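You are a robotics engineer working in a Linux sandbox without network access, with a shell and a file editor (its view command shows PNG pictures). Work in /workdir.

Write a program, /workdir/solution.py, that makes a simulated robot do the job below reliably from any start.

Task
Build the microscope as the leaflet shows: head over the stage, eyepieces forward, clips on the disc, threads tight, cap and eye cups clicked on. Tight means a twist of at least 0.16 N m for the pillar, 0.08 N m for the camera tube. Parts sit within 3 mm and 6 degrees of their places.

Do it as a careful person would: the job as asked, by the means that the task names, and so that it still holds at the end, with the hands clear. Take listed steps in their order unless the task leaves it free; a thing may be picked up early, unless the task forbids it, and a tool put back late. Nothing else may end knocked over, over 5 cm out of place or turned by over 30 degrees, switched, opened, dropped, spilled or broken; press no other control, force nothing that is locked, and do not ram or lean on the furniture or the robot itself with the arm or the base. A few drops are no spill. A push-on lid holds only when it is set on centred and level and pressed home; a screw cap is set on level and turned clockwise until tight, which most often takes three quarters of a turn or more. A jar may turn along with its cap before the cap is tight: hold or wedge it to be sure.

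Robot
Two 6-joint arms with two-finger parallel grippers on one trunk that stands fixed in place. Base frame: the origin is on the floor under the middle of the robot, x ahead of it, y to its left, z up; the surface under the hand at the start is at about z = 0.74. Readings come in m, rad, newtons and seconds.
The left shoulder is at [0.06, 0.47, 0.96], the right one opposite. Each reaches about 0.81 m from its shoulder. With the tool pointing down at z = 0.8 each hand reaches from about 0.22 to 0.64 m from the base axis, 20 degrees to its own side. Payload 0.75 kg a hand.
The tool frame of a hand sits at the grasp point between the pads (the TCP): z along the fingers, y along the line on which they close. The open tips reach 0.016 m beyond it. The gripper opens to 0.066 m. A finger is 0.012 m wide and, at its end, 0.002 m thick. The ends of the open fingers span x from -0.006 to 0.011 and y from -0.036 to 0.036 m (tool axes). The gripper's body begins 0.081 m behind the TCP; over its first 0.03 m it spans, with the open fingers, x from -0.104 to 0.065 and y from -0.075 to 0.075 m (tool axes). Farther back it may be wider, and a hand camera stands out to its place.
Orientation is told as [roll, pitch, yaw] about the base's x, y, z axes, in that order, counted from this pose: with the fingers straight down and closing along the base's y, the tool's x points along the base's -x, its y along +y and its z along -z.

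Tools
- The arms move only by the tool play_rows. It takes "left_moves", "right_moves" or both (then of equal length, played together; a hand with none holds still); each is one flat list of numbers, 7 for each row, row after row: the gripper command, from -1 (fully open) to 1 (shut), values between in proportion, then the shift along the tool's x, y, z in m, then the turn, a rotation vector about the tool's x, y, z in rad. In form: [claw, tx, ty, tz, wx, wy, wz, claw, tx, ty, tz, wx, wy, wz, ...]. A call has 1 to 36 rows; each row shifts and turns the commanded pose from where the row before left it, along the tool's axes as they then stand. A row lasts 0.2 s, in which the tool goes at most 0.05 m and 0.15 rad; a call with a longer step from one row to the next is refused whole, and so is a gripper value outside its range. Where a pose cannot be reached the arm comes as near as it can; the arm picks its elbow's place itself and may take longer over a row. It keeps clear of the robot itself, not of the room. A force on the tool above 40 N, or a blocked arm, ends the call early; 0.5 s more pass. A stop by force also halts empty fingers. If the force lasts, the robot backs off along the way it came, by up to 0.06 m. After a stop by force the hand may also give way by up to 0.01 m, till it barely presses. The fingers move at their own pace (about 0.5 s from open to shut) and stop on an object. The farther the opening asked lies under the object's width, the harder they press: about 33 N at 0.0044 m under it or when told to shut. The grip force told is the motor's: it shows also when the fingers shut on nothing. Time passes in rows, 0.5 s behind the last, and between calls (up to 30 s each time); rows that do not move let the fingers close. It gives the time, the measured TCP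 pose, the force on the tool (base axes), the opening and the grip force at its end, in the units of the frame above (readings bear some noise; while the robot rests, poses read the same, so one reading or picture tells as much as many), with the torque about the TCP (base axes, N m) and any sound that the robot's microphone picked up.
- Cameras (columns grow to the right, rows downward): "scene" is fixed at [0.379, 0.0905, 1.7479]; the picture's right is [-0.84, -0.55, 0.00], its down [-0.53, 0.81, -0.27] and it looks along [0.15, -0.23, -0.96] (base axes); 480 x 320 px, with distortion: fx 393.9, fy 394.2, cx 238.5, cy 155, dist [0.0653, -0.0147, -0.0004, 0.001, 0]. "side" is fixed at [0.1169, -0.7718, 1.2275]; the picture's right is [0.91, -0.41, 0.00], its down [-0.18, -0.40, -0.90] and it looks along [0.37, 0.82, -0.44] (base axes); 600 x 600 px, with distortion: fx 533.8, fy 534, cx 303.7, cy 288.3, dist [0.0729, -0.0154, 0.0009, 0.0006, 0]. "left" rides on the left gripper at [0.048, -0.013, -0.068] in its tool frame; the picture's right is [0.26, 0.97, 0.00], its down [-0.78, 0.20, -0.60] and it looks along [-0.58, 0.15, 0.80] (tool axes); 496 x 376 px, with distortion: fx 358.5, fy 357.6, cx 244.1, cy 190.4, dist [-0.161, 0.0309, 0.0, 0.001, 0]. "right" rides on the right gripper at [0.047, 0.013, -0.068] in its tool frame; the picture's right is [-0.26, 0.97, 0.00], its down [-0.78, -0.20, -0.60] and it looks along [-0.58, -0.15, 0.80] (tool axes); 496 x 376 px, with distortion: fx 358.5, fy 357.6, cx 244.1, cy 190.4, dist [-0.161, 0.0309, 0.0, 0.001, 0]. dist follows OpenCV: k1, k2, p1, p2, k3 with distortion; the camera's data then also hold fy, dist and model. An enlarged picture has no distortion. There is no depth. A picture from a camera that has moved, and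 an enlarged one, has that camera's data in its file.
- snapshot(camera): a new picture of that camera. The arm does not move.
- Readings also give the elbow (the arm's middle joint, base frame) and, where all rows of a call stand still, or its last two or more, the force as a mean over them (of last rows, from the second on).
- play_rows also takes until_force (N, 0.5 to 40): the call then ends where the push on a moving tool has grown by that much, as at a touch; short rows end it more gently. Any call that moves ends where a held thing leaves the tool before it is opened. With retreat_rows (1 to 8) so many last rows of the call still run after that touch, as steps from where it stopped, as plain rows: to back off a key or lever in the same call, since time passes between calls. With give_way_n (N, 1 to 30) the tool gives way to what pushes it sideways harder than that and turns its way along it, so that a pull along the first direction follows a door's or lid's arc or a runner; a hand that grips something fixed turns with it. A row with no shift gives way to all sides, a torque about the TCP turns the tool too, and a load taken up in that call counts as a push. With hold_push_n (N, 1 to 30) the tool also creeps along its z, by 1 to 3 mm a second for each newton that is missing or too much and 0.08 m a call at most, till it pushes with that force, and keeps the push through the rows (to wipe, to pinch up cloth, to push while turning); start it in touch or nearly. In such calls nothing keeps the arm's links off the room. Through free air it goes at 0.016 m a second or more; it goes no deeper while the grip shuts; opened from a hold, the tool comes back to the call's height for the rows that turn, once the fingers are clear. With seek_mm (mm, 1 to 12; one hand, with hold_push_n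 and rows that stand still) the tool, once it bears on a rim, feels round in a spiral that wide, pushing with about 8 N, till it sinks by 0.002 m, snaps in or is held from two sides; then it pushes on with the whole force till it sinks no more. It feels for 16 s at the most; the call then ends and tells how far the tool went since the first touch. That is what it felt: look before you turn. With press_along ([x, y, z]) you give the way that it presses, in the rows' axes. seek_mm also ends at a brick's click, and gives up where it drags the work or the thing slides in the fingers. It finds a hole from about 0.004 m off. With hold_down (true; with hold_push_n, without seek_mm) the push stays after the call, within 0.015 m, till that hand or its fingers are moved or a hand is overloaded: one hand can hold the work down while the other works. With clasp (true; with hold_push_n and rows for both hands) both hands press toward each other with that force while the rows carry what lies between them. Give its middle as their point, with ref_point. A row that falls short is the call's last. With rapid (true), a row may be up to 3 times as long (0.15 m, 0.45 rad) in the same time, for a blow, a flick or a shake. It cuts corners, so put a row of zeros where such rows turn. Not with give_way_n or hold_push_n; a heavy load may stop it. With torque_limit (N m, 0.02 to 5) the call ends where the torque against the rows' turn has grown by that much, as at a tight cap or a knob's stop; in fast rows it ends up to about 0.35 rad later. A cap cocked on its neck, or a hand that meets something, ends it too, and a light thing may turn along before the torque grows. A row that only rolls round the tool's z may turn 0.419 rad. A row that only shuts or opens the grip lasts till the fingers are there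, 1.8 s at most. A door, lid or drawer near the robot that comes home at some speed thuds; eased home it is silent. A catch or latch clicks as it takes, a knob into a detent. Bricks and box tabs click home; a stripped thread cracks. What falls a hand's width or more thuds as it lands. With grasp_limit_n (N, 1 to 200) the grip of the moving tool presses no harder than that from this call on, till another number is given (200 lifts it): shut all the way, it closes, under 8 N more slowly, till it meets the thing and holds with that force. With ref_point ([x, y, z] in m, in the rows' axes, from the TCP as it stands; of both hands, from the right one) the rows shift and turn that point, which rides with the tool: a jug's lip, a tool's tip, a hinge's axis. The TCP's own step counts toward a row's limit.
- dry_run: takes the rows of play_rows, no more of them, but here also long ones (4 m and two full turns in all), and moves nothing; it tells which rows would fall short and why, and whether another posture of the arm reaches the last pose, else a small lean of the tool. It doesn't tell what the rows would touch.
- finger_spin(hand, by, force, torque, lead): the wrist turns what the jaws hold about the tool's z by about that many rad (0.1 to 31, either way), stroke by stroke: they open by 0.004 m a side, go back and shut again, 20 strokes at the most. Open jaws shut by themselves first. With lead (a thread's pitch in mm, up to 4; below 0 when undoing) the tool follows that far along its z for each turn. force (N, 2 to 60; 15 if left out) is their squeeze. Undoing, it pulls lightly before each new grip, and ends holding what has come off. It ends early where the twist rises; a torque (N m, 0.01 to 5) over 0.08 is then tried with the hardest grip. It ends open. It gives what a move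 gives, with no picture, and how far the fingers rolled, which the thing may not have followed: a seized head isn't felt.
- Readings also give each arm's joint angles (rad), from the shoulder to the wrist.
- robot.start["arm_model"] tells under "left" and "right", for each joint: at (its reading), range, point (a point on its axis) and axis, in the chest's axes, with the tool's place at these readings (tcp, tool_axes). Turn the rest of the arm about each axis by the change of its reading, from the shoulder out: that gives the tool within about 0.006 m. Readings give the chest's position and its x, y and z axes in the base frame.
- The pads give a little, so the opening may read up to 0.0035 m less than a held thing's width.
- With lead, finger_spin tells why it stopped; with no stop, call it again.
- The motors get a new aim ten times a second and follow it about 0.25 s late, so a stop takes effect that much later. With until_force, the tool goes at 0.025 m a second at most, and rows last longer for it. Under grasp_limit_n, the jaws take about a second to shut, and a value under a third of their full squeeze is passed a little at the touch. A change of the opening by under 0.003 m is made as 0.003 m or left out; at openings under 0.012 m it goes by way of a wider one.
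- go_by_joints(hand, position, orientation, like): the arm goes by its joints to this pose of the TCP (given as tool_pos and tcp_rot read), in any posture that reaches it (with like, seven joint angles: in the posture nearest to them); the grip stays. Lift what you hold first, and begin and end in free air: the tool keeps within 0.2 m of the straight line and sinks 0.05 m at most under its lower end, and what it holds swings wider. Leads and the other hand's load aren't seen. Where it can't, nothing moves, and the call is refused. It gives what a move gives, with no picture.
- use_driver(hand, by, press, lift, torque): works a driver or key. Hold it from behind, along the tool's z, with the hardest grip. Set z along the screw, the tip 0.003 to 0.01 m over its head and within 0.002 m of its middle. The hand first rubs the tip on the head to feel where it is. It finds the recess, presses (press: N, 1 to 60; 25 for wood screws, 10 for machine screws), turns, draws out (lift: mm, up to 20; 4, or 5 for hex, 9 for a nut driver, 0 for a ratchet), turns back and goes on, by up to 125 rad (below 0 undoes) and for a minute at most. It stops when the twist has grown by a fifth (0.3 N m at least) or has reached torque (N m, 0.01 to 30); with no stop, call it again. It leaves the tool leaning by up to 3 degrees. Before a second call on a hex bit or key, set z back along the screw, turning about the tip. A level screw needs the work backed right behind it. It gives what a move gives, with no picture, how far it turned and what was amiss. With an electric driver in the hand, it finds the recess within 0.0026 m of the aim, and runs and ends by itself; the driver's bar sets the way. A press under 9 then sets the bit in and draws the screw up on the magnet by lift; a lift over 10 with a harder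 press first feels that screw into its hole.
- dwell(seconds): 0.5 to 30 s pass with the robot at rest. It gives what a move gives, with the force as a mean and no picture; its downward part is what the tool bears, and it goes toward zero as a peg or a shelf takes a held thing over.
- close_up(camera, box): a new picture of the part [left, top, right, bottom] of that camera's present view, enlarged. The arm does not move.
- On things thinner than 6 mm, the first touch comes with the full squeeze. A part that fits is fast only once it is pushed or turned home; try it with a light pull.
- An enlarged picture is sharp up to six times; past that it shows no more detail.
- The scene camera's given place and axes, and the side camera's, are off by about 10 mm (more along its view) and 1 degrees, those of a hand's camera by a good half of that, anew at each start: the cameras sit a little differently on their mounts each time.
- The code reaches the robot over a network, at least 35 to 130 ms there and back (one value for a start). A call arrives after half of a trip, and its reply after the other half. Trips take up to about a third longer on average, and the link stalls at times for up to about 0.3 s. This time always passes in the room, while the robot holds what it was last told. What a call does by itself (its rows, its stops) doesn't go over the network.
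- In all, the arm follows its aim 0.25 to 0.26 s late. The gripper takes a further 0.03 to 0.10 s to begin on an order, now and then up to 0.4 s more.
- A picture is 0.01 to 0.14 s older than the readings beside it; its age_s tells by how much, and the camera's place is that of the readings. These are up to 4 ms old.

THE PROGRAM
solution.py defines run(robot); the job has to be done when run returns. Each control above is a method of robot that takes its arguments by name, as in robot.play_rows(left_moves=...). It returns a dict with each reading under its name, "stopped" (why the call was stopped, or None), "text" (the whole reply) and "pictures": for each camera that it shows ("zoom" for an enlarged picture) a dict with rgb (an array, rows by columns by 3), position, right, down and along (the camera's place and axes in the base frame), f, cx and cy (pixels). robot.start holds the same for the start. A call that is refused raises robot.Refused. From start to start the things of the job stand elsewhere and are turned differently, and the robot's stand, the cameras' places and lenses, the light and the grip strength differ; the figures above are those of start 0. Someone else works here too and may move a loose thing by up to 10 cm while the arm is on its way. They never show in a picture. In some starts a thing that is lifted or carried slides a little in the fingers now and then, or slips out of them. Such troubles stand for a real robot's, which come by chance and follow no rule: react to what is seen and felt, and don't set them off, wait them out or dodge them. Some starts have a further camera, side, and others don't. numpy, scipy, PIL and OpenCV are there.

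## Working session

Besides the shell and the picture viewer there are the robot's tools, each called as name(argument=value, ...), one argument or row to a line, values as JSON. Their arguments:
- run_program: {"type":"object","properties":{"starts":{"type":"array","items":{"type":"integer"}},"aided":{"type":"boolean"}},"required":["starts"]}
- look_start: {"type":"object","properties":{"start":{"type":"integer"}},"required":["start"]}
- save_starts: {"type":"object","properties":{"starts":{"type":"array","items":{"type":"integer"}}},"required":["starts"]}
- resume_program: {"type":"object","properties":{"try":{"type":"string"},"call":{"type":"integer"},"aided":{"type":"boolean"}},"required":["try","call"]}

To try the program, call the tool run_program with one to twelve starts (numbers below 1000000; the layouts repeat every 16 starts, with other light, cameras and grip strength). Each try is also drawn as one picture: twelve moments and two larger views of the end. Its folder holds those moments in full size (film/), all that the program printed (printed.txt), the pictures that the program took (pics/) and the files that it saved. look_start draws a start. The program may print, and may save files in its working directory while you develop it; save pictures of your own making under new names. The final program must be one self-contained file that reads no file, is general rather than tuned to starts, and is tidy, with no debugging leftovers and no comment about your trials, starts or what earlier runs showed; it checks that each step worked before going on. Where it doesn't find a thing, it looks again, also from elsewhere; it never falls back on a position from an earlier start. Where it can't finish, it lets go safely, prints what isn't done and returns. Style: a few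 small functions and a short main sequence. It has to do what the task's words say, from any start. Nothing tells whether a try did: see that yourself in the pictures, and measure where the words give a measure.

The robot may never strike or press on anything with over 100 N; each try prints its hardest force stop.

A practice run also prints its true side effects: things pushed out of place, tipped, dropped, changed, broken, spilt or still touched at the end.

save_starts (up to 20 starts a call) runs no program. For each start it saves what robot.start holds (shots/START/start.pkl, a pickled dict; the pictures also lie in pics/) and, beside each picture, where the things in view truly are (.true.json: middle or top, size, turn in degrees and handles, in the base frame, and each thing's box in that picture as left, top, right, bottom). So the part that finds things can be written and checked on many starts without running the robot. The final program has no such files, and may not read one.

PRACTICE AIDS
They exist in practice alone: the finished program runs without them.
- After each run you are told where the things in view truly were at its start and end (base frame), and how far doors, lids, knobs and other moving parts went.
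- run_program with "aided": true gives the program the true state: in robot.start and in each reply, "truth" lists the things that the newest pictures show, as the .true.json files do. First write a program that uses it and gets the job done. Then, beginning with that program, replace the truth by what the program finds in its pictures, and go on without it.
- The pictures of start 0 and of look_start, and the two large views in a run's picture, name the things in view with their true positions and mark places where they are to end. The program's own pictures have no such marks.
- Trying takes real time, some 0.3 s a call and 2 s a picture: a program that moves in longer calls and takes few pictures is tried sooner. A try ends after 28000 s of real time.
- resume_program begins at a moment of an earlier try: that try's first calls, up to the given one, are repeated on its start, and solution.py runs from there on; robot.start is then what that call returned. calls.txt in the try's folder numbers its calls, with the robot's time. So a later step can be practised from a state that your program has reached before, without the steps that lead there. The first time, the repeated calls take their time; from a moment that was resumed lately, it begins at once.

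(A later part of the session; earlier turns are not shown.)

```bash
cd /workdir; wc -l src/*.py; ls runs | tail -20; cat dev/lg.sh; cat dev/mk.sh; cat dev/m14.py 2>/dev/null | head -120
```

```text
  108 src/a_kin.py
  132 src/b_shapes.py
  154 src/c_vision.py
  257 src/d_arm.py
  210 src/e_room.py
   74 src/f_calib.py
  214 src/g_survey.py
  391 src/h_handle.py
  264 src/i_build.py
  126 src/j_main.py
 1930 total
051_start36
051_start37
051_start38
051_start39
051_start40
051_start41
051_start42
051_start43
052_start44
052_start45
052_start46
052_start47
053_start48
053_start49
053_start50
053_start51
053_start52
053_start53
053_start54
053_start55
#!/bin/bash
# lg.sh run [from-pattern] : condensed log
f=$(ls -d /workdir/runs/$1* | head -1)/log.txt
sed -n "/${2:-.}/,\$p" $f | grep -v "run_up off\|^ *File\|^    \|CHECKPOINT" | sed 's/  */ /g; s/\[ /[/g' | cut -c1-${3:-150}
#!/bin/bash
# mk.sh main.py [checkpoint.pkl]
cd /workdir; cat src/*.py dev/hook.py dev/util.py > solution.py
if [ -n "$2" ]; then python - "$2" >> solution.py <<'P'
import sys,base64,zlib,pickle
b=open(sys.argv[1],'rb').read(); print('BLOB=%r'%base64.b64encode(zlib.compress(b))); print('call',pickle.loads(b)['calls'],file=sys.stderr)
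P
else echo 'BLOB=None' >> solution.py; fi
cat dev/$1 >> solution.py; python -m py_compile solution.py
import builtins
def print(*a): log("PRINT",*a); builtins.print(*a)
def log(*a):
    if DEV.log is None: DEV.log=open('log.txt','w')
    builtins.print('[%d %.0fs]'%(DEV.calls,DEV.clock),*a,file=DEV.log,flush=True)
_overview=overview
def overview(room):
    v=_overview(room); cv2.imwrite('o%04d.jpg'%DEV.calls,v.rgb[:,:,::-1],[1,95]); v.id=-1; v.owner=id(v); v.fits={}
    pickle.dump(dict(T=v.T,f=v.f,c=v.centre,err=room.scene_error,truth=DEV.truth,things=[(t.kind,t.T,t.match,t.parent and room.things.index(t.parent)) for t in room.things]),open('o%04d.pkl'%DEV.calls,'wb')); return v
_find=find
def find(view,thing,*a):
    T=thing.T.copy(); m=thing.match; r=_find(view,thing,*a)
    if T[0,3]>0: log('HUNT',thing.kind,'was %.2f'%m,r,mm(T[:3,3]),tw(twist(T,thing.T)))
    return r
_offset=offset
def offset(room,arm,step):
    m=_offset(room,arm,step); log('OFFSET',step.kind,tw(m)); return m
_close=close_on
def close_on(arm,thing,grip):
    if grip.force==200 and DEV.step is not None and DEV.step.twists: log(' stroke',len(DEV.step.twists),'%.2f'%DEV.step.twists[-1])
    return _close(arm,thing,grip)
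_stroke=stroke
def stroke(room,thing,arms):
    arm,g,run=r=_stroke(room,thing,arms); log(' turn',thing.kind,arm.name,np.degrees(run[::len(run)-1]).round(),np.degrees(np.arccos(-g[2,2])).round(),'^'*int(g[2,0]>0)); return r
WANT=dict(disc=[(-28,0,22)],clip=[(-28,56,23),(-28,-56,23)],pillar=[(72,0,27)],collar=[(72,0,112)],arm=[(72,0,126)],cap=[(72,0,198)],head=[(-28,0,98)],tube=[(-12.7,0,189)],camera=[(-12.7,0,215)],
   eyepiece=[(-73,30,212),(-73,-30,212)],cup=[(-84,30,231),(-84,-30,231)])
def verdict(room,kinds):
    tr=truth(room) if DEV.truth else []; B=next((true_pose(t)[1] for t in tr if NAME[t['name']]=='base'),None); s=''
    for t in tr if B is not None else []:
        k,T=true_pose(t)
        if k in kinds and k in WANT:
            if k in('eyepiece','cup'): T[:3,3]=t['centre']
            U=inv(B)@T; e=min((1000*U[:3,3]-w for w in WANT[k]),key=np.linalg.norm); y=np.degrees(turn_of(U[:3,:3])[2])
            s+=' %s(%.0f %.0f %.0f'%(k[:3],*e)+(' y%.0f'%(y if k!='clip' else abs(y)-90) if k not in ROUND else '')+(' t%d'%t['tilt'] if t['tilt']>2 else '')+')'
    return s.replace('-0 ','0 ').replace('-0)','0)')
_persist=persist
def persist(room,name,action,subject):
    log('==== STEP',name); DEV.step=subject if isinstance(subject,Step) else None; DEV.room=room
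    _persist(room,name,action,subject)
    if DEV.step: log('TRUE',verdict(room,[subject.kind]+['head']*room.one('head').fitted),'twists',np.round(subject.twists[-4:],2))
    else: log('errors',np.degrees(subject.errors[:9]),mm(subject.errors[9:12]),tw(subject.errors[12:]),'dz',mm(room.scene_error))
    checkpoint(room,name.replace(' ','_'))
def main(robot):
    global CAMS
    CAMS=[c for c in CAMS if BLOB or c in robot.start['pictures']]; DEV.step=None
    if not BLOB: _run(robot)
    else:
        room=restore(robot,BLOB); robot.start=dict(robot.start,pictures=robot.snapshot(camera='scene')['pictures'])
        try:
          for step in leaflet(room):
            if sum(t.kind==step.kind for t in step.target.riders)<1+step.name.startswith('right') and not(step.kind=='cup' and step.target.riders):
                persist(room,step.name,carry_out,step)
        except Trouble as e: print(e)
        wind_up(room)
    print('FINAL',verdict(DEV.room,WANT))
```

```bash
cd /workdir; cat src/i_build.py
```

```text
# ---------------------------------------------------------------- the steps of the leaflet

THREAD_ANGLE, STROKE_SLACK = 5.8 * np.pi, 0.12


class Step:
    """A part's seat on its target (mm), how deep it goes in, by how much it may seem to stay short, and the push that it may take."""

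    def __init__(self, name, kind, target, seat, depth, short, force, swings=False, clicks=False, thread=0):
        self.name, self.kind, self.target, self.seat = name, kind, target, frame(seat[:3, 3] / 1000, seat[:3, :3])
        self.depth, self.short, self.thread = depth / 1000, short / 1000, thread / 1000
        self.force, self.swings, self.clicks = force, swings, clicks
        self.spread = [0.003, 0.003, 0.002] + ([0.004, 0.004, 0.01] if target.kind in ("base", "pillar") else [0.02, 0.02, 0.03])
        self.thing, self.way, self.entry, self.done, self.twists, self.turned = None, None, None, False, [], 0.0

    def place(self):
        return self.target.T @ self.seat


def leaflet(room):
    """The steps in their order; the focus arm is left swung toward the hand that has to bring the heavy head."""
    base, pillar, arm, head, tube = map(room.one, ("base", "pillar", "arm", "head", "tube"))
    yield Step("stage disc", "disc", base, at(-28, 0, 22), 1, 4.5, 0)
    for name, side in (("left", 1), ("right", -1)):
        yield Step(name + " stage clip", "clip", base, at(-28, 56 * side, 23, (0, 0, -90 * side)), 8, 3, 5)
    yield Step("pillar", "pillar", base, at(72, 0, 27), 12, 2.5, 5, thread=5)
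    yield Step("stop collar", "collar", pillar, at(z=85), 86, 5, 6)
    toward_hand = -20 * np.sign(room.nearest_first(base)[0].shoulder[1])
    yield Step("focus arm", "arm", pillar, at(z=99, turn=(0, 0, toward_hand)), 72, 4, 11, swings=True)
    yield Step("pillar cap", "cap", pillar, at(z=171), 7, 4.3, 5, clicks=True)
    yield Step("head", "head", arm, at(-100, 0, -28), 46, 4, 10, swings=True)
    yield Step("camera tube", "tube", head, at(15.3, 0, 91.1), 8.5, 1, 4, thread=3)
    yield Step("camera", "camera", tube, at(z=26), 18, 3, 8)
    for name, side in (("left", 1), ("right", -1)):
        yield Step(name + " eyepiece", "eyepiece", head, ocular(side) @ at(z=-19), 19, 3, 8)
    for name, eyepiece in zip(("left", "right"), [thing for thing in head.riders if thing.kind == "eyepiece"]):
        yield Step(name + " eye cup", "cup", eyepiece, at(z=35), 8, 4.3, 5, clicks=True)


def find_target(room, arm, step, view):
    if locate(room, arm, step.target, view, step.spread, 0.008) < 0.3:
        raise Trouble(f"the {step.target.kind} is not where it was")


def fetch(room, step):
    """Takes a part for this step, by way of a spot on the table where need be; gives the arm and the seat as it is to be entered."""
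    thing, seat = step.thing, step.place()
    poses = [seat @ yawed((0, 0, 0), a) for a in np.radians(range(-48, 49, 8))] if step.swings else spins(seat, thing.kind in ROUND)
    goal = Station(room, thing, poses, (step.depth + 0.028) * seat[:3, 2], [step.target], swing=seat if step.kind == "arm" else None)
    for _ in range(6):
        if thing.lost:
            find_all(room, thing)
        if thing.kind == "head":
            drag_near(room, thing)
        way, station = plan(room, thing, goal)
        room.park(room.other(way.arm))
        if station is goal and (heavy(thing) or thing.tries > 1):
            find_target(room, way.arm, step, go_and_look(room, way.arm, step.target))
        pick(room, way, thing)
        if station is goal:
            spin = inv(seat) @ goal.rate(way)[1]
            way.arm.hold = way.arm.hold @ (np.eye(4) if step.swings else inv(spin))
            return way.arm, step.seat @ (spin if step.swings else np.eye(4))
        set_down(room, way.arm, station.rate(way)[1])
    raise Trouble(f"no hand can bring the {thing.kind} to its place")


def steeper(direction):
    """A slanted push is made more upright, lest it turn the head."""
    return (direction - UP) / np.linalg.norm(direction - UP)


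def enter(room, arm, step):
    """Brings the held part in line with its seat, by sight, and lowers it till it is held up."""
    target, seat, top = step.target, step.entry, step.depth
    goal = lambda rise: target.T @ seat @ frame(rise * UP) @ inv(arm.hold)
    sight = None if step.kind == "head" else best_sight(room, arm, goal(top + 0.01), target, put(top * UP, target.T @ seat))
    if sight is None and not heavy(step.thing) and step.thing.tries < 2:
        raise Trouble(f"the {target.kind} cannot be seen past the {step.kind}")
    if sight is not None:
        room.travel(arm, sight, 0.02)
        view = arm.look()
        check_hold(room, arm, view)
        find_target(room, arm, step, view)
    axis = (target.T @ seat)[:3, 2]
    height = lambda: (arm.pose() - goal(0))[:3, 3] @ axis
    come_down(room, arm, goal(top), -axis, 0.015)
    for tries in range(5):
        arm.feed(goal(top), arm.hold[:3, 3], 0.007)
        if step.kind == "cup":
            arm.shut(40)
        view = arm.look()
        if not check_hold(room, arm, view):
            raise arm.loss() if arm.gap < 0.003 else Trouble(f"the {step.kind} does not hang right in the hand")
        locate(room, arm, target, view, np.minimum(step.spread, [0.001] * 3 + [0.003] * 2 + [0.005]), 0.002)
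        miss, heard = arm.feed(goal(top), arm.hold[:3, 3]), arm.sounds
        if np.linalg.norm(np.cross(miss, axis)) < 0.0012 + 0.0002 * tries:
            left = height() - step.thread
            if step.force:
                arm.drive(-axis, left + 0.001 + step.thread - 0.002 * step.clicks, step.force, goal(0), left - step.short)
            if arm.sounds > heard or height() - step.thread < step.short:
                if step.clicks and arm.sounds == heard:
                    arm.drive(steeper(-axis), height() + 0.004, 26)
                step.done = arm.sounds > heard
                return
            arm.line(shifted(arm.pose(), (top - height()) * axis), pace=0.005)
        arm.run_up(goal(top), -axis, 0.015)
    raise Trouble(f"the {step.kind} does not go in")


def swing(arm, final):
    """Turns the held part about its seat."""
    T = arm.pose() @ arm.hold
    turn = twist(np.eye(4), inv(T) @ final) * [1, 1, 0, 1, 1, 1]
    arm.line(*[moved(T, turn * share) @ inv(arm.hold) for share in np.linspace(0, 1, 8)[1:]])


def offset(room, arm, step):
    """Looks at the part on its target, if need be from elsewhere; gives its shift and turn from the seat."""
    thing, (_, _, left, _, _, turn) = step.thing, twist(np.eye(4), inv(step.place()) @ step.thing.T)
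    for elsewhere in (False, True):
        view = go_and_look(room, arm, thing) if elsewhere else arm.look()
        locate(room, arm, step.target, view, np.minimum(step.spread, 0.002 + 0.01 * (np.arange(6) > 2)), 0.004)
        thing.T, *guesses = [step.place() @ yawed(rise * UP, turn) for rise in (np.clip(left, 0, step.depth), *np.linspace(0, step.depth, 4))]
        if locate(room, arm, thing, view, [0.0015, 0.0015, 0.003, 0.03, 0.03, 0.1], 0.004, guesses) > 0.35:
            return twist(np.eye(4), inv(step.place()) @ thing.T)
    thing.lost = not thing.fitted
    raise Trouble(f"the {step.kind} is not on its seat")


def press(room, step):
    """Pushes a part home with the shut fingertips."""
    thing, options = step.thing, []
    top, gap = thing.mesh.v[:, 2].max() * UP, 0.026 if thing.kind == "cup" else 0.002
    tilts = np.radians((0, 5) if thing.kind == "cup" else range(0, 60, 10))
    for arm, tilt, heading, roll in itertools.product(room.arms, tilts, ANY_WAY, (0, np.pi)):
        touch = tool(top, heading, tilt, roll) @ frame([-0.005 * np.cos(roll) * (tilt > 0.1), 0, -0.016])
        postures = [arm.joints(thing.T @ frame(rise * UP) @ touch) for rise in (-0.008, 0.03)]
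        if max(map(strain, postures)) < 5:
            options.append((max(map(strain, postures)) + (tilt + 0.63 * np.cos(roll)) ** 2 + tilt ** 2, arm, touch, postures))
    for _, arm, touch, postures in sorted(options, key=lambda option: option[0]):
        if min(room.clearance(arm, q, gap, room.but(thing, step.target)) for q in postures) > 0.006:
            break
    else:
        raise Trouble(f"no hand can press the {thing.kind}")
    room.park(room.other(arm))
    arm.open(gap)
    room.travel(arm, postures[1], 0.02)
    locate(room, arm, thing, arm.look(), [0.003] * 3 + [0.01, 0.01, 1e-4], 0.008)
    axis, heard = thing.T[:3, 2], arm.sounds
    arm.run_up(thing.T @ touch, -axis, 0.012)
    arm.feed(thing.T @ touch, 0.016 * UP, 0.001)
    arm.drive(steeper(-axis), 0.025, 30)
    arm.line(shifted(arm.pose(), 0.03 * axis), pace=0.008)
    arm.open()
    arm.line(arm.pose() @ frame(-0.02 * UP))
    if arm.sounds == heard and offset(room, arm, step)[2] > 0.0015:
        raise Trouble(f"the {thing.kind} does not click")


def stroke(room, thing, arms):
    """The hand, the grasp and the clockwise run of headings with which an upright part is best turned."""
    grip, options = TWISTS[thing.kind], []
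    for arm, point, tilt, roll in itertools.product(arms, grip.points, grip.tilts, (0, np.pi)):
        grasp, run = tool(point, 0, tilt, roll) @ frame(-0.008 * UP), []
        for a in np.arctan2(*(thing.T[:3, 3] - arm.shoulder)[1::-1]) + np.radians(range(120, -121, -8)):
            postures = [arm.joints(yawed(thing.T[:3, 3], a) @ grasp @ frame(-back * UP)) for back in (0, 0.06)]
            if max(map(strain, postures)) > 4 or min(room.clearance(arm, q, grip.opening, spared=[thing, thing.parent], alone=len(arms) > 1)
                                                     for q in postures) < 0.004:
                run = []
                continue
            run = (run[-8:] if run and abs(postures[0] - run[-1][1]).max() < 0.45 else []) + [(a, postures[0])]
            options.append((len(run) + 2 * tilt - 0.5 * max(strain(q) for _, q in run), arm, grasp, [a for a, _ in run]))
    if not options or len(max(options, key=lambda option: option[0])[3]) < 4:
        raise Trouble(f"no hand can turn the {thing.kind}")
    return max(options, key=lambda option: option[0])[1:]


def reach_round(room, arm, thing, grasp, heading):
    """Puts the open fingers round a fitted part; what the part stands on is the better guide where the camera can see it."""
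    marks = [thing] if thing.kind == "head" or thing.kind == "pillar" and grasp[2, 0] < 0 else [thing.parent, thing]
    spread = [0.004, 0.004, 0.002] + ([0.004, 0.004, 0.02] if thing.kind == "pillar" else [0.02, 0.02, 0.06])
    reach_for(room, arm, thing, inv(thing.T) @ yawed(thing.T[:3, 3], heading) @ grasp, TWISTS[thing.kind], marks, spread)


def screw(room, step, arms):
    """Turns a part down the whole of its thread, stroke by stroke, till the twist has risen and the fingers slip on it."""
    thing, grip = step.thing, TWISTS[step.kind]
    arm, grasp, run = stroke(room, thing, arms)
    hand, middle = lambda a: yawed(thing.T[:3, 3], a) @ grasp, len(run) // 2
    if len(arms) > 1:
        room.park(room.other(arm))
    reach_round(room, arm, thing, grasp, run[middle])
    twists, tight, most = step.twists, False, step.turned + 1.6 * THREAD_ANGLE
    while not tight and step.turned < most:
        arm.line(*map(hand, run[middle::-1]), pace=0.03)
        close_on(arm, thing, grip)
        arm.line(*map(hand, run[1:]), pace=0.03)
        twists.append((arm.torque + np.cross((arm.pose() - thing.T)[:3, 3], arm.force))[2])
        step.turned += run[0] - run[-1] - STROKE_SLACK
        tight = step.turned > THREAD_ANGLE and min(twists[-2:]) > np.percentile(twists, 30) + 0.09
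        arm.open(grip.opening)
        arm.line(*map(hand, run[:middle - 1:-1]), pace=0.03)
        locate(room, arm, step.target, arm.look(), np.minimum(step.spread, 0.003) * [1, 1, 0.3, 1, 1, 15], 0.006)
    let_go(arm)
    thing.T = step.place()
    if not tight:
        raise Trouble(f"the {step.kind} did not get tight")
    return arm


def screw_on_head(room, step):
    """Screws with the nearer hand while the other one keeps the head from turning along."""
    head = step.target
    turner, holder = room.nearest_first(head)
    room.park(turner)
    _, grasp, run = stroke(room, head, [holder])
    reach_round(room, holder, head, grasp, np.median(run))
    close_on(holder, head, TWISTS["head"])
    room.park(screw(room, step, [turner]))
    let_go(holder)
    return holder


def turn_head(room, arm, swivel, turn):
    """Swivels the head round the pillar by one angle and, as far as one stroke goes, turns it about its own axis by another."""
    head, pivot, across = room.one("head"), room.one("pillar").T[:3, 3], room.one("base").T[:3, 1]
    _, grasp, run = stroke(room, head, [arm])
    turn = np.clip(turn, run[-1] - run[0], run[0] - run[-1])
    reach_round(room, arm, head, grasp, np.median(run) - turn / 2)
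    close_on(arm, head, TWISTS["head"])
    hold = inv(arm.pose()) @ shifted(head.T, arm.pose()[:3, 1] * ((arm.pose() - head.T)[:3, 3] @ arm.pose()[:3, 1]))
    path = [frame(pivot + rot(share * swivel * UP) @ (head.T[:3, 3] - pivot), rot(share * turn * UP) @ head.T[:3, :3]) @ inv(hold)
            for share in (0.25, 0.5, 0.75, 1)]
    arm.line(*path, pace=0.005)
    aim = path[-1]
    for _ in range(5):
        lag = (path[-1] - arm.pose())[:3, 3] @ across
        if abs(lag) < 0.0004:
            break
        aim = shifted(aim, 0.8 * lag * across)
        arm.line(aim)
    head.move_to(arm.pose() @ hold)
    let_go(arm)


def straighten(room, slack):
    """Turns the head and the focus arm till the head stands over the stage with its eyepieces forward."""
    base, bracket, head = map(room.one, ("base", "arm", "head"))
    arm = room.nearest_first(head)[0]
    for tries in range(7):
        view = go_and_look(room, arm, head, base)
        for thing, spread in ((base, [0.004, 0.004, 0.002, 0.004, 0.004, 0.02]), (head, [0.003, 0.006, 0.002, 0.02, 0.02, 0.1])):
            if locate(room, arm, thing, view, spread) < 0.4:
                raise Trouble(f"the {thing.kind} is not where it was")
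        _, aside, *_, turn = twist(np.eye(4), inv(base.T) @ head.T)
        swivel = np.arcsin(np.clip(aside / 0.1, -1, 1))
        bracket.T = frame(bracket.T[:3, 3], base.T[:3, :3] @ rot(-swivel * UP))
        if abs(aside) < slack * (0.0008 + 0.0002 * tries) and abs(turn) < slack * (0.018 + 0.004 * tries):
            return
        turn_head(room, arm, swivel, -turn)
    raise Trouble("the head does not stay over the stage")
```

```bash
cd /workdir; cat src/h_handle.py
```

```text
# ---------------------------------------------------------------- picking up and setting down

ANY_WAY = list(np.radians(np.arange(0, 360, 15)))
PADS = 0.012 * UP
CUP_SQUASH, STANDS = 0.05, 0.9
UPRIGHT, ON_SIDE, TOPPLING, UPSIDE_DOWN = [(0, 0)], [(90, 0), (-90, 0)], [(28, -106), (-28, -106)], [(0, 180)]


class Grip:
    """How a part is taken: the points between the pads (best first), the width there, the squeeze and the ways the hand may head."""

    def __init__(self, points, width, force, headings=(0,), tilts=range(0, 70, 10), rolls=(0, np.pi), play=18):
        self.points, self.width, self.force = np.array(points) / 1000, width / 1000, force
        self.headings, self.tilts, self.rolls = headings, np.radians(tilts), rolls
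        self.opening = min(OPEN, self.width + play / 1000)

    def poses(self):
        """Tool poses in the part's frame, each with a cost for its point, the hand's tilt and its camera's slant."""
        for (rank, point), heading, tilt in itertools.product(enumerate(self.points), self.headings, self.tilts):
            lean = min(tilt, np.pi - tilt)
            for roll, slant in list(zip(self.rolls, (lean + 0.63, abs(lean - 0.63))))[:1 + (lean > 0)]:
                yield 0.3 * rank + 0.5 * (1 - np.cos(lean)) + (slant / 1.2) ** 4, tool(point, heading, tilt, roll) @ frame(-PADS)


class Way:
    """A hand, its grip and grasp (the tool's pose in the part's frame), and the side to which its wrist has to stay wound, if any."""

    def __init__(self, arm, grip, grasp, cost=0.0, wound=0):
        self.arm, self.grip, self.grasp, self.cost, self.wound = arm, grip, grasp, cost, wound


GRIPS = {
    "disc": Grip([(0, 0, 8.5)], 56, 15),
    "clip": Grip([(0, 0, 17)], 13, 30, ANY_WAY),
    "pillar": Grip([(0, 0, 72), (0, 0, 98), (0, 0, 120), (0, 0, 150)], 25, 35, tilts=range(40, 95, 10)),
    "collar": Grip([(0, 0, 8)], 38, 15, tilts=range(30, 70, 10)),
    "arm": Grip([(-1, 0, 42)], 40, 40, [0], range(20, 70, 5)),
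    "cap": Grip([(0, 0, 8)], 26, 25),
    "head": Grip([(12, 0, 70), (17, 0, 72)], 57.8, 40, [0], range(0, 30, 5)),
    "tube": Grip([(0, 0, 32)], 30, 20),
    "camera": Grip([(0, 0, 36)], 40, 25),
    "eyepiece": Grip([(0, 0, 28)], 30, 25),
    "cup": Grip([(0, 0, 13)], 33.2, 0),
}
DRAG = Grip([(19, 0, 75), (19, 0, 80), (22, 0, 83)], 57.8, 40, [0], range(20, 45, 5))
TWISTS = {
    "pillar": Grip([(0, 0, 70)], 28, 200, tilts=range(30, 91, 5)),
    "tube": Grip([(0, 0, 20), (0, 0, 32)], 30, 200, tilts=range(30, 91, 10)),
    "head": Grip([(0, 0, 9), (0, 0, 13)], 49.6, 200, tilts=range(70, 91, 5)),
}


WAISTS = {"cap": [(8, 26)], "collar": [(7, 38)], "cup": [(4, 29.4), (13, 33.2)], "tube": [(10, 30), (22, 30), (34, 30)],
          "camera": [(9, 23), (34, 40)], "eyepiece": [(9, 23), (27, 30)], "pillar": [(48, 28), (72, 28), (96, 22)]}


def rescue_grips(thing):
    """The grips on a part that has fallen over: round it from any side, or on its two ends, with the fingers opened just enough."""
    force, length = GRIPS[thing.kind].force, 1000 * thing.mesh.v[:, 2].max()
    if thing.kind == "clip":
        across_blade = np.radians([0, 15, -15, 30, -30, 180, 165, -165, 150, -150])
        return [Grip([(0, 0, 17)], 13, force, ANY_WAY, range(0, 91, 15), play=8),
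                Grip([(0, 0, 15)], 13, force, across_blade, range(105, 181, 15), play=8)]
    grips = [Grip([(0, 0, z)], width, force, tilts=range(0, 181, 15), play=8 + 3 * (not force)) for z, width in WAISTS.get(thing.kind, ())]
    if grips and length < 55:
        grips.append(Grip([(0, 0, length / 2)], length - 3 * (not force), force, tilts=[90], rolls=(np.pi / 2, -np.pi / 2), play=8 + 3 * (not force)))
    return grips or [GRIPS[thing.kind]]


def spins(T, free):
    return [T @ yawed((0, 0, 0), a) for a in ANY_WAY] if free else [T]


class Station:
    """A place where a part is taken or left: its possible poses, its rise out of them, and a pose it swings on to."""

    def __init__(self, room, thing, poses, rise, spared, on_table=False, taking=False, swing=None):
        self.room, self.thing, self.poses, self.rise, self.spared = room, thing, poses, rise, spared
        self.on_table, self.taking, self.swing = on_table, taking, swing
        self.known = {}

    def rate(self, way):
        """The cost of the easiest pose for this hand and grasp, and that pose."""
        if way not in self.known:
            arm, grip, ranked, best = way.arm, way.grip, [], (np.inf, None)
            fallen = self.taking and self.poses[0][2, 2] < STANDS
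            askew = 0.6 if fallen else 0.44 if self.thing.kind in ("head", "arm") else 0.14
            for T in self.poses:
                heights = (T @ way.grasp)[2]
                if self.on_table and (abs(heights[1]) > askew or (PALM @ heights[:3]).min() + heights[3] < TABLE + 0.012):
                    continue
                postures = [arm.joints(T @ way.grasp)]
                if strain(postures[0]) < 8 and way.wound * (postures[0][3] + postures[0][5]) > -1.2:
                    near = [shifted(T, self.rise) @ way.grasp] + [T @ way.grasp @ frame(-back * UP) for back in (0.02, 0.04, 0.06)]
                    if self.swing is not None:
                        near += [moved(T, twist(np.eye(4), inv(T) @ self.swing) * share) @ way.grasp for share in (0.33, 0.67, 1)]
                    postures += [arm.joints(U) for U in near]
                    if max(map(strain, postures)) < 8 and max(abs(q - postures[0]).max() for q in postures) < 1.2:
                        toil = max(0, arm.overload(postures[0], self.thing))
                        if toil < 1.15 or not self.taking or self.thing.kind == "head":
                            ranked.append((max(map(strain, postures)) + toil * (1 + self.taking), T, postures))
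            gap = grip.opening if self.taking else grip.width + 0.008
            for cost, T, postures in sorted(ranked, key=lambda option: option[0]):
                if cost < best[0]:
                    itself = [Thing(self.thing.kind, T)] * self.taking
                    space = min(self.room.clearance(arm, q, gap, self.room.but(self.thing) + itself, self.spared + itself) for q in postures)
                    cost += 0.006 / space if space > 0.003 else 5 - 1000 * space if fallen and space > -0.004 else np.inf
                    best = min(best, (cost, T), key=lambda option: option[0])
            self.known[way] = best
        return self.known[way]


def stand(room, thing, T, taking):
    """The station for a part that rests at T: on the table, in its holder or on something else."""
    points = put(thing.mesh.coarse, T)
    bearing = lambda other: T is thing.T and other.mesh.tree.query(put(points, inv(other.T)))[0].min() < 0.003
    spared = [other for other in room.but(thing) if (other.kind in HOLDERS or bearing(other)) and (T[2, 2] > STANDS or not taking)]
    return Station(room, thing, spins(T, thing.kind in ROUND), 0.03 * UP, spared, True, taking)


def best_way(ways, start, end, bound=12):
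    """The cheapest way from one station to another, with its cost."""
    best = bound, None
    for way in ways:
        if way.cost < best[0] and way.cost + end.rate(way)[0] < best[0]:
            best = min(best, (way.cost + end.rate(way)[0] + 0.4 * start.rate(way)[0], way), key=lambda option: option[0])
    return best


def spots(room, thing, leans=UPRIGHT):
    """Free places on the table for a part that is to lean in one of these ways."""
    rng, others, margin = np.random.default_rng(int(room.arms[0].reply["clock"])), room.but(thing), 0.02 if leans is UPRIGHT else 0.03
    heading, swing = turn_of(room.one("base").T[:3, :3])[2], 1.3 if leans is UPRIGHT else np.pi
    for _ in range(1500):
        T = yawed((rng.uniform(0.26, 0.68), rng.uniform(room.right_edge, room.left_edge), TABLE), heading + rng.uniform(-swing, swing))
        T = T if leans is UPRIGHT else T @ resting(thing.mesh, rng.choice(leans))
        points = put(thing.mesh.coarse, T)
        if points[:, 1].min() > room.right_edge - 0.02 and room.space(points + 0.02 * UP, np.zeros(len(points)), []) > 0.015 \
                and min(t.mesh.tree.query(put(points, inv(t.T)), distance_upper_bound=margin)[0].min() for t in others) > margin:
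            yield T


def ways_to_take(room, thing, *grips):
    """The cheapest come first; after a failure, others get their chance."""
    rng = np.random.default_rng(thing.tries)
    return sorted((Way(arm, grip, grasp, cost + rng.uniform(0, 0.4 * (thing.tries - 1)), wound) for grip in grips for cost, grasp in grip.poses()
                   for arm in room.arms for wound in ((1, -1) if heavy(thing) else (0,))), key=lambda way: way.cost)


def plan_rescue(room, thing):
    """The way and the spot for a part that has fallen over: upright, else on its side so that it can be stood up, else just in the clear."""
    ways, start = ways_to_take(room, thing, *rescue_grips(thing)), stand(room, thing, thing.T, True)
    first = [way for way in ways if start.rate(way)[0] < 12]
    for leans in (UPRIGHT, TOPPLING if thing.kind == "clip" and thing.T[2, 2] < -0.5 else ON_SIDE, UPSIDE_DOWN):
        options = []
        for T in itertools.islice(spots(room, thing, leans), (40 if leans is UPRIGHT else 120) * bool(first)):
            spot = stand(room, thing, T, False)
            cost, way = best_way(first, start, spot)
            if way is not None and leans is ON_SIDE:
                upright = Station(room, thing, spins(frame((*put(thing.mesh.middle, T)[:2], TABLE)), True), spot.rise, spot.spared, True)
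                cost += best_way(ways, upright, stand(room, thing, T, True))[0]
            options += [(cost, way, spot)] * (way is not None)
            if sum(option[0] < 12 for option in options) > 5:
                break
        if options:
            _, way, spot = min(options, key=lambda option: option[0])
            thing.T = start.rate(way)[1]
            return way, spot
    raise Trouble(f"no hand can take the {thing.kind} as it lies")


def plan(room, thing, goal):
    """The way to take a part and the station to bring it to: the goal, or a spot where it can be taken anew."""
    if thing.T[2, 2] < STANDS:
        return plan_rescue(room, thing)
    ways, start = ways_to_take(room, thing, GRIPS[thing.kind]), stand(room, thing, thing.T, True)
    cost, way = best_way(ways, start, goal)
    best = cost, way, goal
    if cost > 4.5:
        first, last = (sorted(ways, key=lambda way: way.cost + station.rate(way)[0])[:30] for station in (start, goal))
        easy = [way for way in ways if way.arm is last[0].arm][:12]
        for T in itertools.islice(spots(room, thing), 60):
            there, spot = stand(room, thing, T, True), stand(room, thing, T, False)
            onward = best_way(last, there, goal, best[0] - 1.5)[0]
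            if onward > 8 and goal.rate(last[0])[0] < 8 and thing.kind == "arm":
                onward = min(onward, 8 + 0.3 * min(there.rate(way)[0] for way in easy))
            if onward < best[0] - 1.5:
                cost, way = best_way(first, start, spot, min(9, (best[0] - onward - 0.7) / 0.3))
                if way is not None:
                    best = onward + max(1.5, 0.7 + 0.3 * cost), way, spot
    if best[1] is None:
        raise Trouble(f"no hand can bring the {thing.kind} to its place")
    thing.T = start.rate(best[1])[1]
    return best[1:]


def unspun(kind, spread):
    """A round thing's turn about its axis does not show."""
    return [*spread[:5], 1e-4 if kind in ROUND else spread[5]]


def locate(room, arm, thing, view, spread=STANDING, span=0.012, guesses=()):
    """Corrects a thing's pose from a picture; gives the share of its outline that was found."""
    starts = [inv(view.T) @ T for T in (thing.T, *guesses)]
    T, quality = search(view, thing.mesh, starts, unspun(thing.kind, spread), room.scene(view, arm, thing), span)
    if quality > 0.3:
        thing.move_to(view.T @ T)
    return quality


def check_hold(room, arm, view, spread=(0.001, 0.001, 0.001, 0.01, 0.01, 0.02)):
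    """Corrects the held part's pose in the hand from a picture, also where it has slid or swivelled; tells whether it was seen."""
    kind, mesh, camera, down = arm.held.kind, arm.held.mesh, inv(arm.mount), -UP @ arm.pose()[:3, :3] * [1, 0, 1]
    if kind == "cup" and arm.claw < 1:
        mesh = Mesh(*mesh.placed(frame(R=np.eye(3) - CUP_SQUASH * np.outer(arm.hold[1, :3], arm.hold[1, :3]))))
    others, prior = [(fingers(arm.gap), camera)], camera @ arm.hold
    T, quality = search(view, mesh, [prior], unspun(kind, spread), others, 0.002)
    if quality < 0.8:
        above = ((PADS - put(mesh.v, arm.hold)) @ down).max()
        starts = [camera @ frame(PADS + sunk * down, rot([0, a, 0])) @ frame(-PADS) @ arm.hold
                  for sunk in np.arange(0, np.clip(above + 0.004, 0.006, 0.045), 0.005) for a in np.radians(range(-42, 43, 6))]
        starts = sorted(starts, key=lambda start: -slide(view, mesh, start, 9, others)[1])[:6]
        slid = search(view, mesh, starts, unspun(kind, [0.003] * 3 + [0.05, 0.05, 0.1]), others, 0.004)
        if slid[1] > max(quality + 0.1, 0.4):
            T, quality = slid
    seen = quality > (0.36 if kind == "cup" else 0.3)
    if seen:
        arm.hold = arm.mount @ T
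    return seen


def haul(room, arm):
    """Slides a part that is too heavy to be raised so far out along the table, toward the shoulder."""
    start, ways = arm.pose(), []
    inward = (arm.shoulder - start[:3, 3]) * [1, 1, 0]
    load = put(arm.held.mesh.coarse, arm.hold)
    load = load[put(load, start)[:, 2] > TABLE + 0.02]
    for a in np.radians(range(-50, 51, 10)):
        space = 0.02
        for length in np.arange(0.01, 0.2, 0.01):
            T = shifted(start, length * rot(a * UP) @ inward / np.linalg.norm(inward) + 0.002 * UP)
            q = arm.joints(T)
            if q is None:
                break
            space = min(space, room.clearance(arm, q, load=load) + 0.1 * length)
            if arm.overload(q, arm.held) < 0:
                ways.append((space - 0.03 * length, T))
                break
    if ways:
        arm.line(max(ways, key=lambda way: way[0])[1], pace=0.005)


def reach_for(room, arm, thing, grasp, grip, marks, spread):
    """Puts the open fingers round a thing, guided by the first of the marks that is seen: the thing itself or what it rides on."""
    back, play = lambda distance: thing.T @ grasp @ frame(-distance * UP), (grip.opening - grip.width) / 2
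    arm.open()
    room.travel(arm, arm.posture(back(0.06)))
    view, ahead, entry = arm.look(), back(0)[:3, 2], 0.024 * (play < 0.0045)
    mark = next((mark for mark in marks if locate(room, arm, mark, view, spread) > 0.35), None)
    if mark is None:
        thing.lost = not thing.fitted
        raise Trouble(f"the {thing.kind} is not where it was")
    for _ in range(3):
        arm.run_up(back(entry), ahead, 0.028 - entry / 2, 0.2)
        locate(room, arm, mark, arm.look(), np.minimum(spread, [0.002, 0.002, 0.001, 0.004, 0.004, 0.04]), 0.002)
        arm.open(grip.opening)
        miss = arm.feed(back(entry), pace=0.002)
        if abs(miss @ back(0)[:3, 1]) < play / 2 and np.linalg.norm(miss) < 0.005:
            break
    if entry:
        arm.slant(back(0), ahead, 0)
        miss = arm.feed(back(0), pace=0.002)
    if miss @ ahead > 0.006:
        raise Trouble(f"the fingers did not get round the {thing.kind}")


def close_on(arm, thing, grip):
    if grip.force:
        arm.shut(grip.force)
    else:
        arm.open(grip.width + 0.005)
        arm.open(grip.width)
    if not -0.006 < arm.gap - grip.width < 0.004:
        raise Trouble(f"the fingers did not get hold of the {thing.kind}")


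def take(room, way, thing, spread=None):
    """Closes the fingers on a part, which they centre between them."""
    arm, grip, grasp = way.arm, way.grip, way.grasp
    reach_for(room, arm, thing, grasp, grip, [thing], spread or (STANDING if thing.upright else LOOSE))
    before = arm.pose()
    close_on(arm, thing, grip)
    arm.held, arm.hold, thing.match = thing, inv(before) @ thing.T, 0.0
    arm.hold[1, 3] -= put(PADS, arm.hold @ grasp)[1]
    thing.join(None)


def drag_near(room, head):
    """Where the head stands too far out for a grip that can carry it, drags it nearer by its top edge."""
    start = stand(room, head, head.T, True)
    firm, weak = (best_way(ways_to_take(room, head, grip), start, start, 15)[1] for grip in (GRIPS["head"], DRAG))
    if weak is not None and (firm is None or start.rate(firm)[0] > 7):
        room.park(room.other(weak.arm))
        take(room, weak, head)
        haul(room, weak.arm)
        let_go(weak.arm)


def pick(room, way, thing):
    """Takes a part and lifts it till it is seen to hang clear; one from the table is put back if it has slid far or does not show."""
    arm, from_table = way.arm, thing.parent is None
    take(room, way, thing)
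    if thing.kind == "head" and arm.overload(arm.q, thing) > 0.15:
        haul(room, arm)
    pinched, height = put(PADS, inv(arm.hold)), lambda: (arm.pose() @ arm.hold - thing.T)[2, 3]
    for _ in range(3):
        arm.lift(max(0.03 - height(), 0.012))
        seen = check_hold(room, arm, arm.look(), [0.002] * 3 + [0.02, 0.02, 0.05])
        if from_table and np.linalg.norm(put(pinched, arm.hold) - PADS) > 0.008:
            break
        if seen and height() > 0.018:
            return
    if from_table:
        arm.drive(-UP, height() + 0.004, 2)
        let_go(arm)
        thing.lost = True
    raise Trouble(f"the {thing.kind} does not hang right in the hand")


def in_sight(room, arm, q, thing):
    """The points of a thing's outline that the hand's camera would see at these joint readings."""
    view = copy.copy(arm.last_view)
    view.T = arm.pose(q) @ arm.mount
    return put(outline(view, thing.mesh, inv(view.T) @ thing.T, room.scene(view, arm, thing), 2000)[0], thing.T)


def go_and_look(room, arm, *things):
    """A picture from where the empty hand sees these things well, and from another side than the last one."""
    points = np.concatenate([put(thing.mesh.v, thing.T) for thing in things])
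    middle, distance = (points.min(0) + points.max(0)) / 2, 0.13 + 0.4 * np.linalg.norm(np.ptp(points, axis=0))
    found = list(itertools.islice(sights(room, arm, middle, distance, distance + 0.05, 0.03), 20))
    if not found:
        raise Trouble(f"the {things[0].kind} cannot be looked at")
    novelty = lambda q: min(0.8, np.linalg.norm((arm.pose(q) @ arm.mount - arm.last_view.T)[:3, 2])) + 0.4
    room.park(room.other(arm))
    room.travel(arm, max(found, key=lambda q: np.prod([len(in_sight(room, arm, q, thing)) for thing in things]) * novelty(q) / (6 + strain(q))))
    return arm.look()


def best_sight(room, arm, pose, target, mouth):
    """A posture near the tool pose from which the hand's load leaves most of the target's mouth in sight, if there is one."""
    found, load = [], put(arm.held.mesh.coarse, arm.hold)
    for step in itertools.product((0, -0.04, 0.04), (0, -0.045, 0.045), (-0.02, -0.05)):
        q = arm.joints(shifted(pose @ frame(step), max(0, 0.005 - (pose[:3, :3] @ step)[2]) * UP))
        if strain(q) < 4 and room.clearance(arm, q, load=load) > 0.008:
            seen = in_sight(room, arm, q, target)
            found.append((np.exp(-np.linalg.norm(seen - mouth, axis=1) / 0.04).sum() * (1 - 4 * np.linalg.norm(step)), q))
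    worth, q = max(found, key=lambda sight: sight[0], default=(0, None))
    return q if worth > 5 else None


def come_down(room, arm, goal, direction, distance):
    """Travels to the upper end of the course to a tool pose and goes down it to this distance."""
    room.travel(arm, arm.posture(shifted(goal, -(distance + 0.01) * arm.slant(goal, direction))), 0.015)
    arm.run_up(goal, direction, distance)


def let_go(arm):
    """Opens the fingers and draws them back as far as they can."""
    if arm.held is not None:
        arm.held.move_to(arm.pose() @ arm.hold)
    arm.held = None
    arm.open(min(OPEN, arm.gap + 0.017))
    for back in (0.055, 0.04, 0.025):
        with contextlib.suppress(Trouble):
            return arm.line(arm.pose() @ frame(-back * UP), pace=0.008)


def set_down(room, arm, T):
    """Leaves the held part on the table."""
    thing = arm.held
    come_down(room, arm, T @ inv(arm.hold), -UP, 0.018)
    check_hold(room, arm, arm.look())
    arm.run_up(T @ inv(arm.hold), -UP, 0.01)
    arm.feed(T @ inv(arm.hold), arm.hold[:3, 3], 0.002, 0.002)
    arm.drive(-UP, 0.008, 2)
    let_go(arm)
    thing.T = frame([*thing.T[:2, 3], T[2, 3]], T[:3, :3])
    thing.lost = thing.kind == "clip" or not thing.upright
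```

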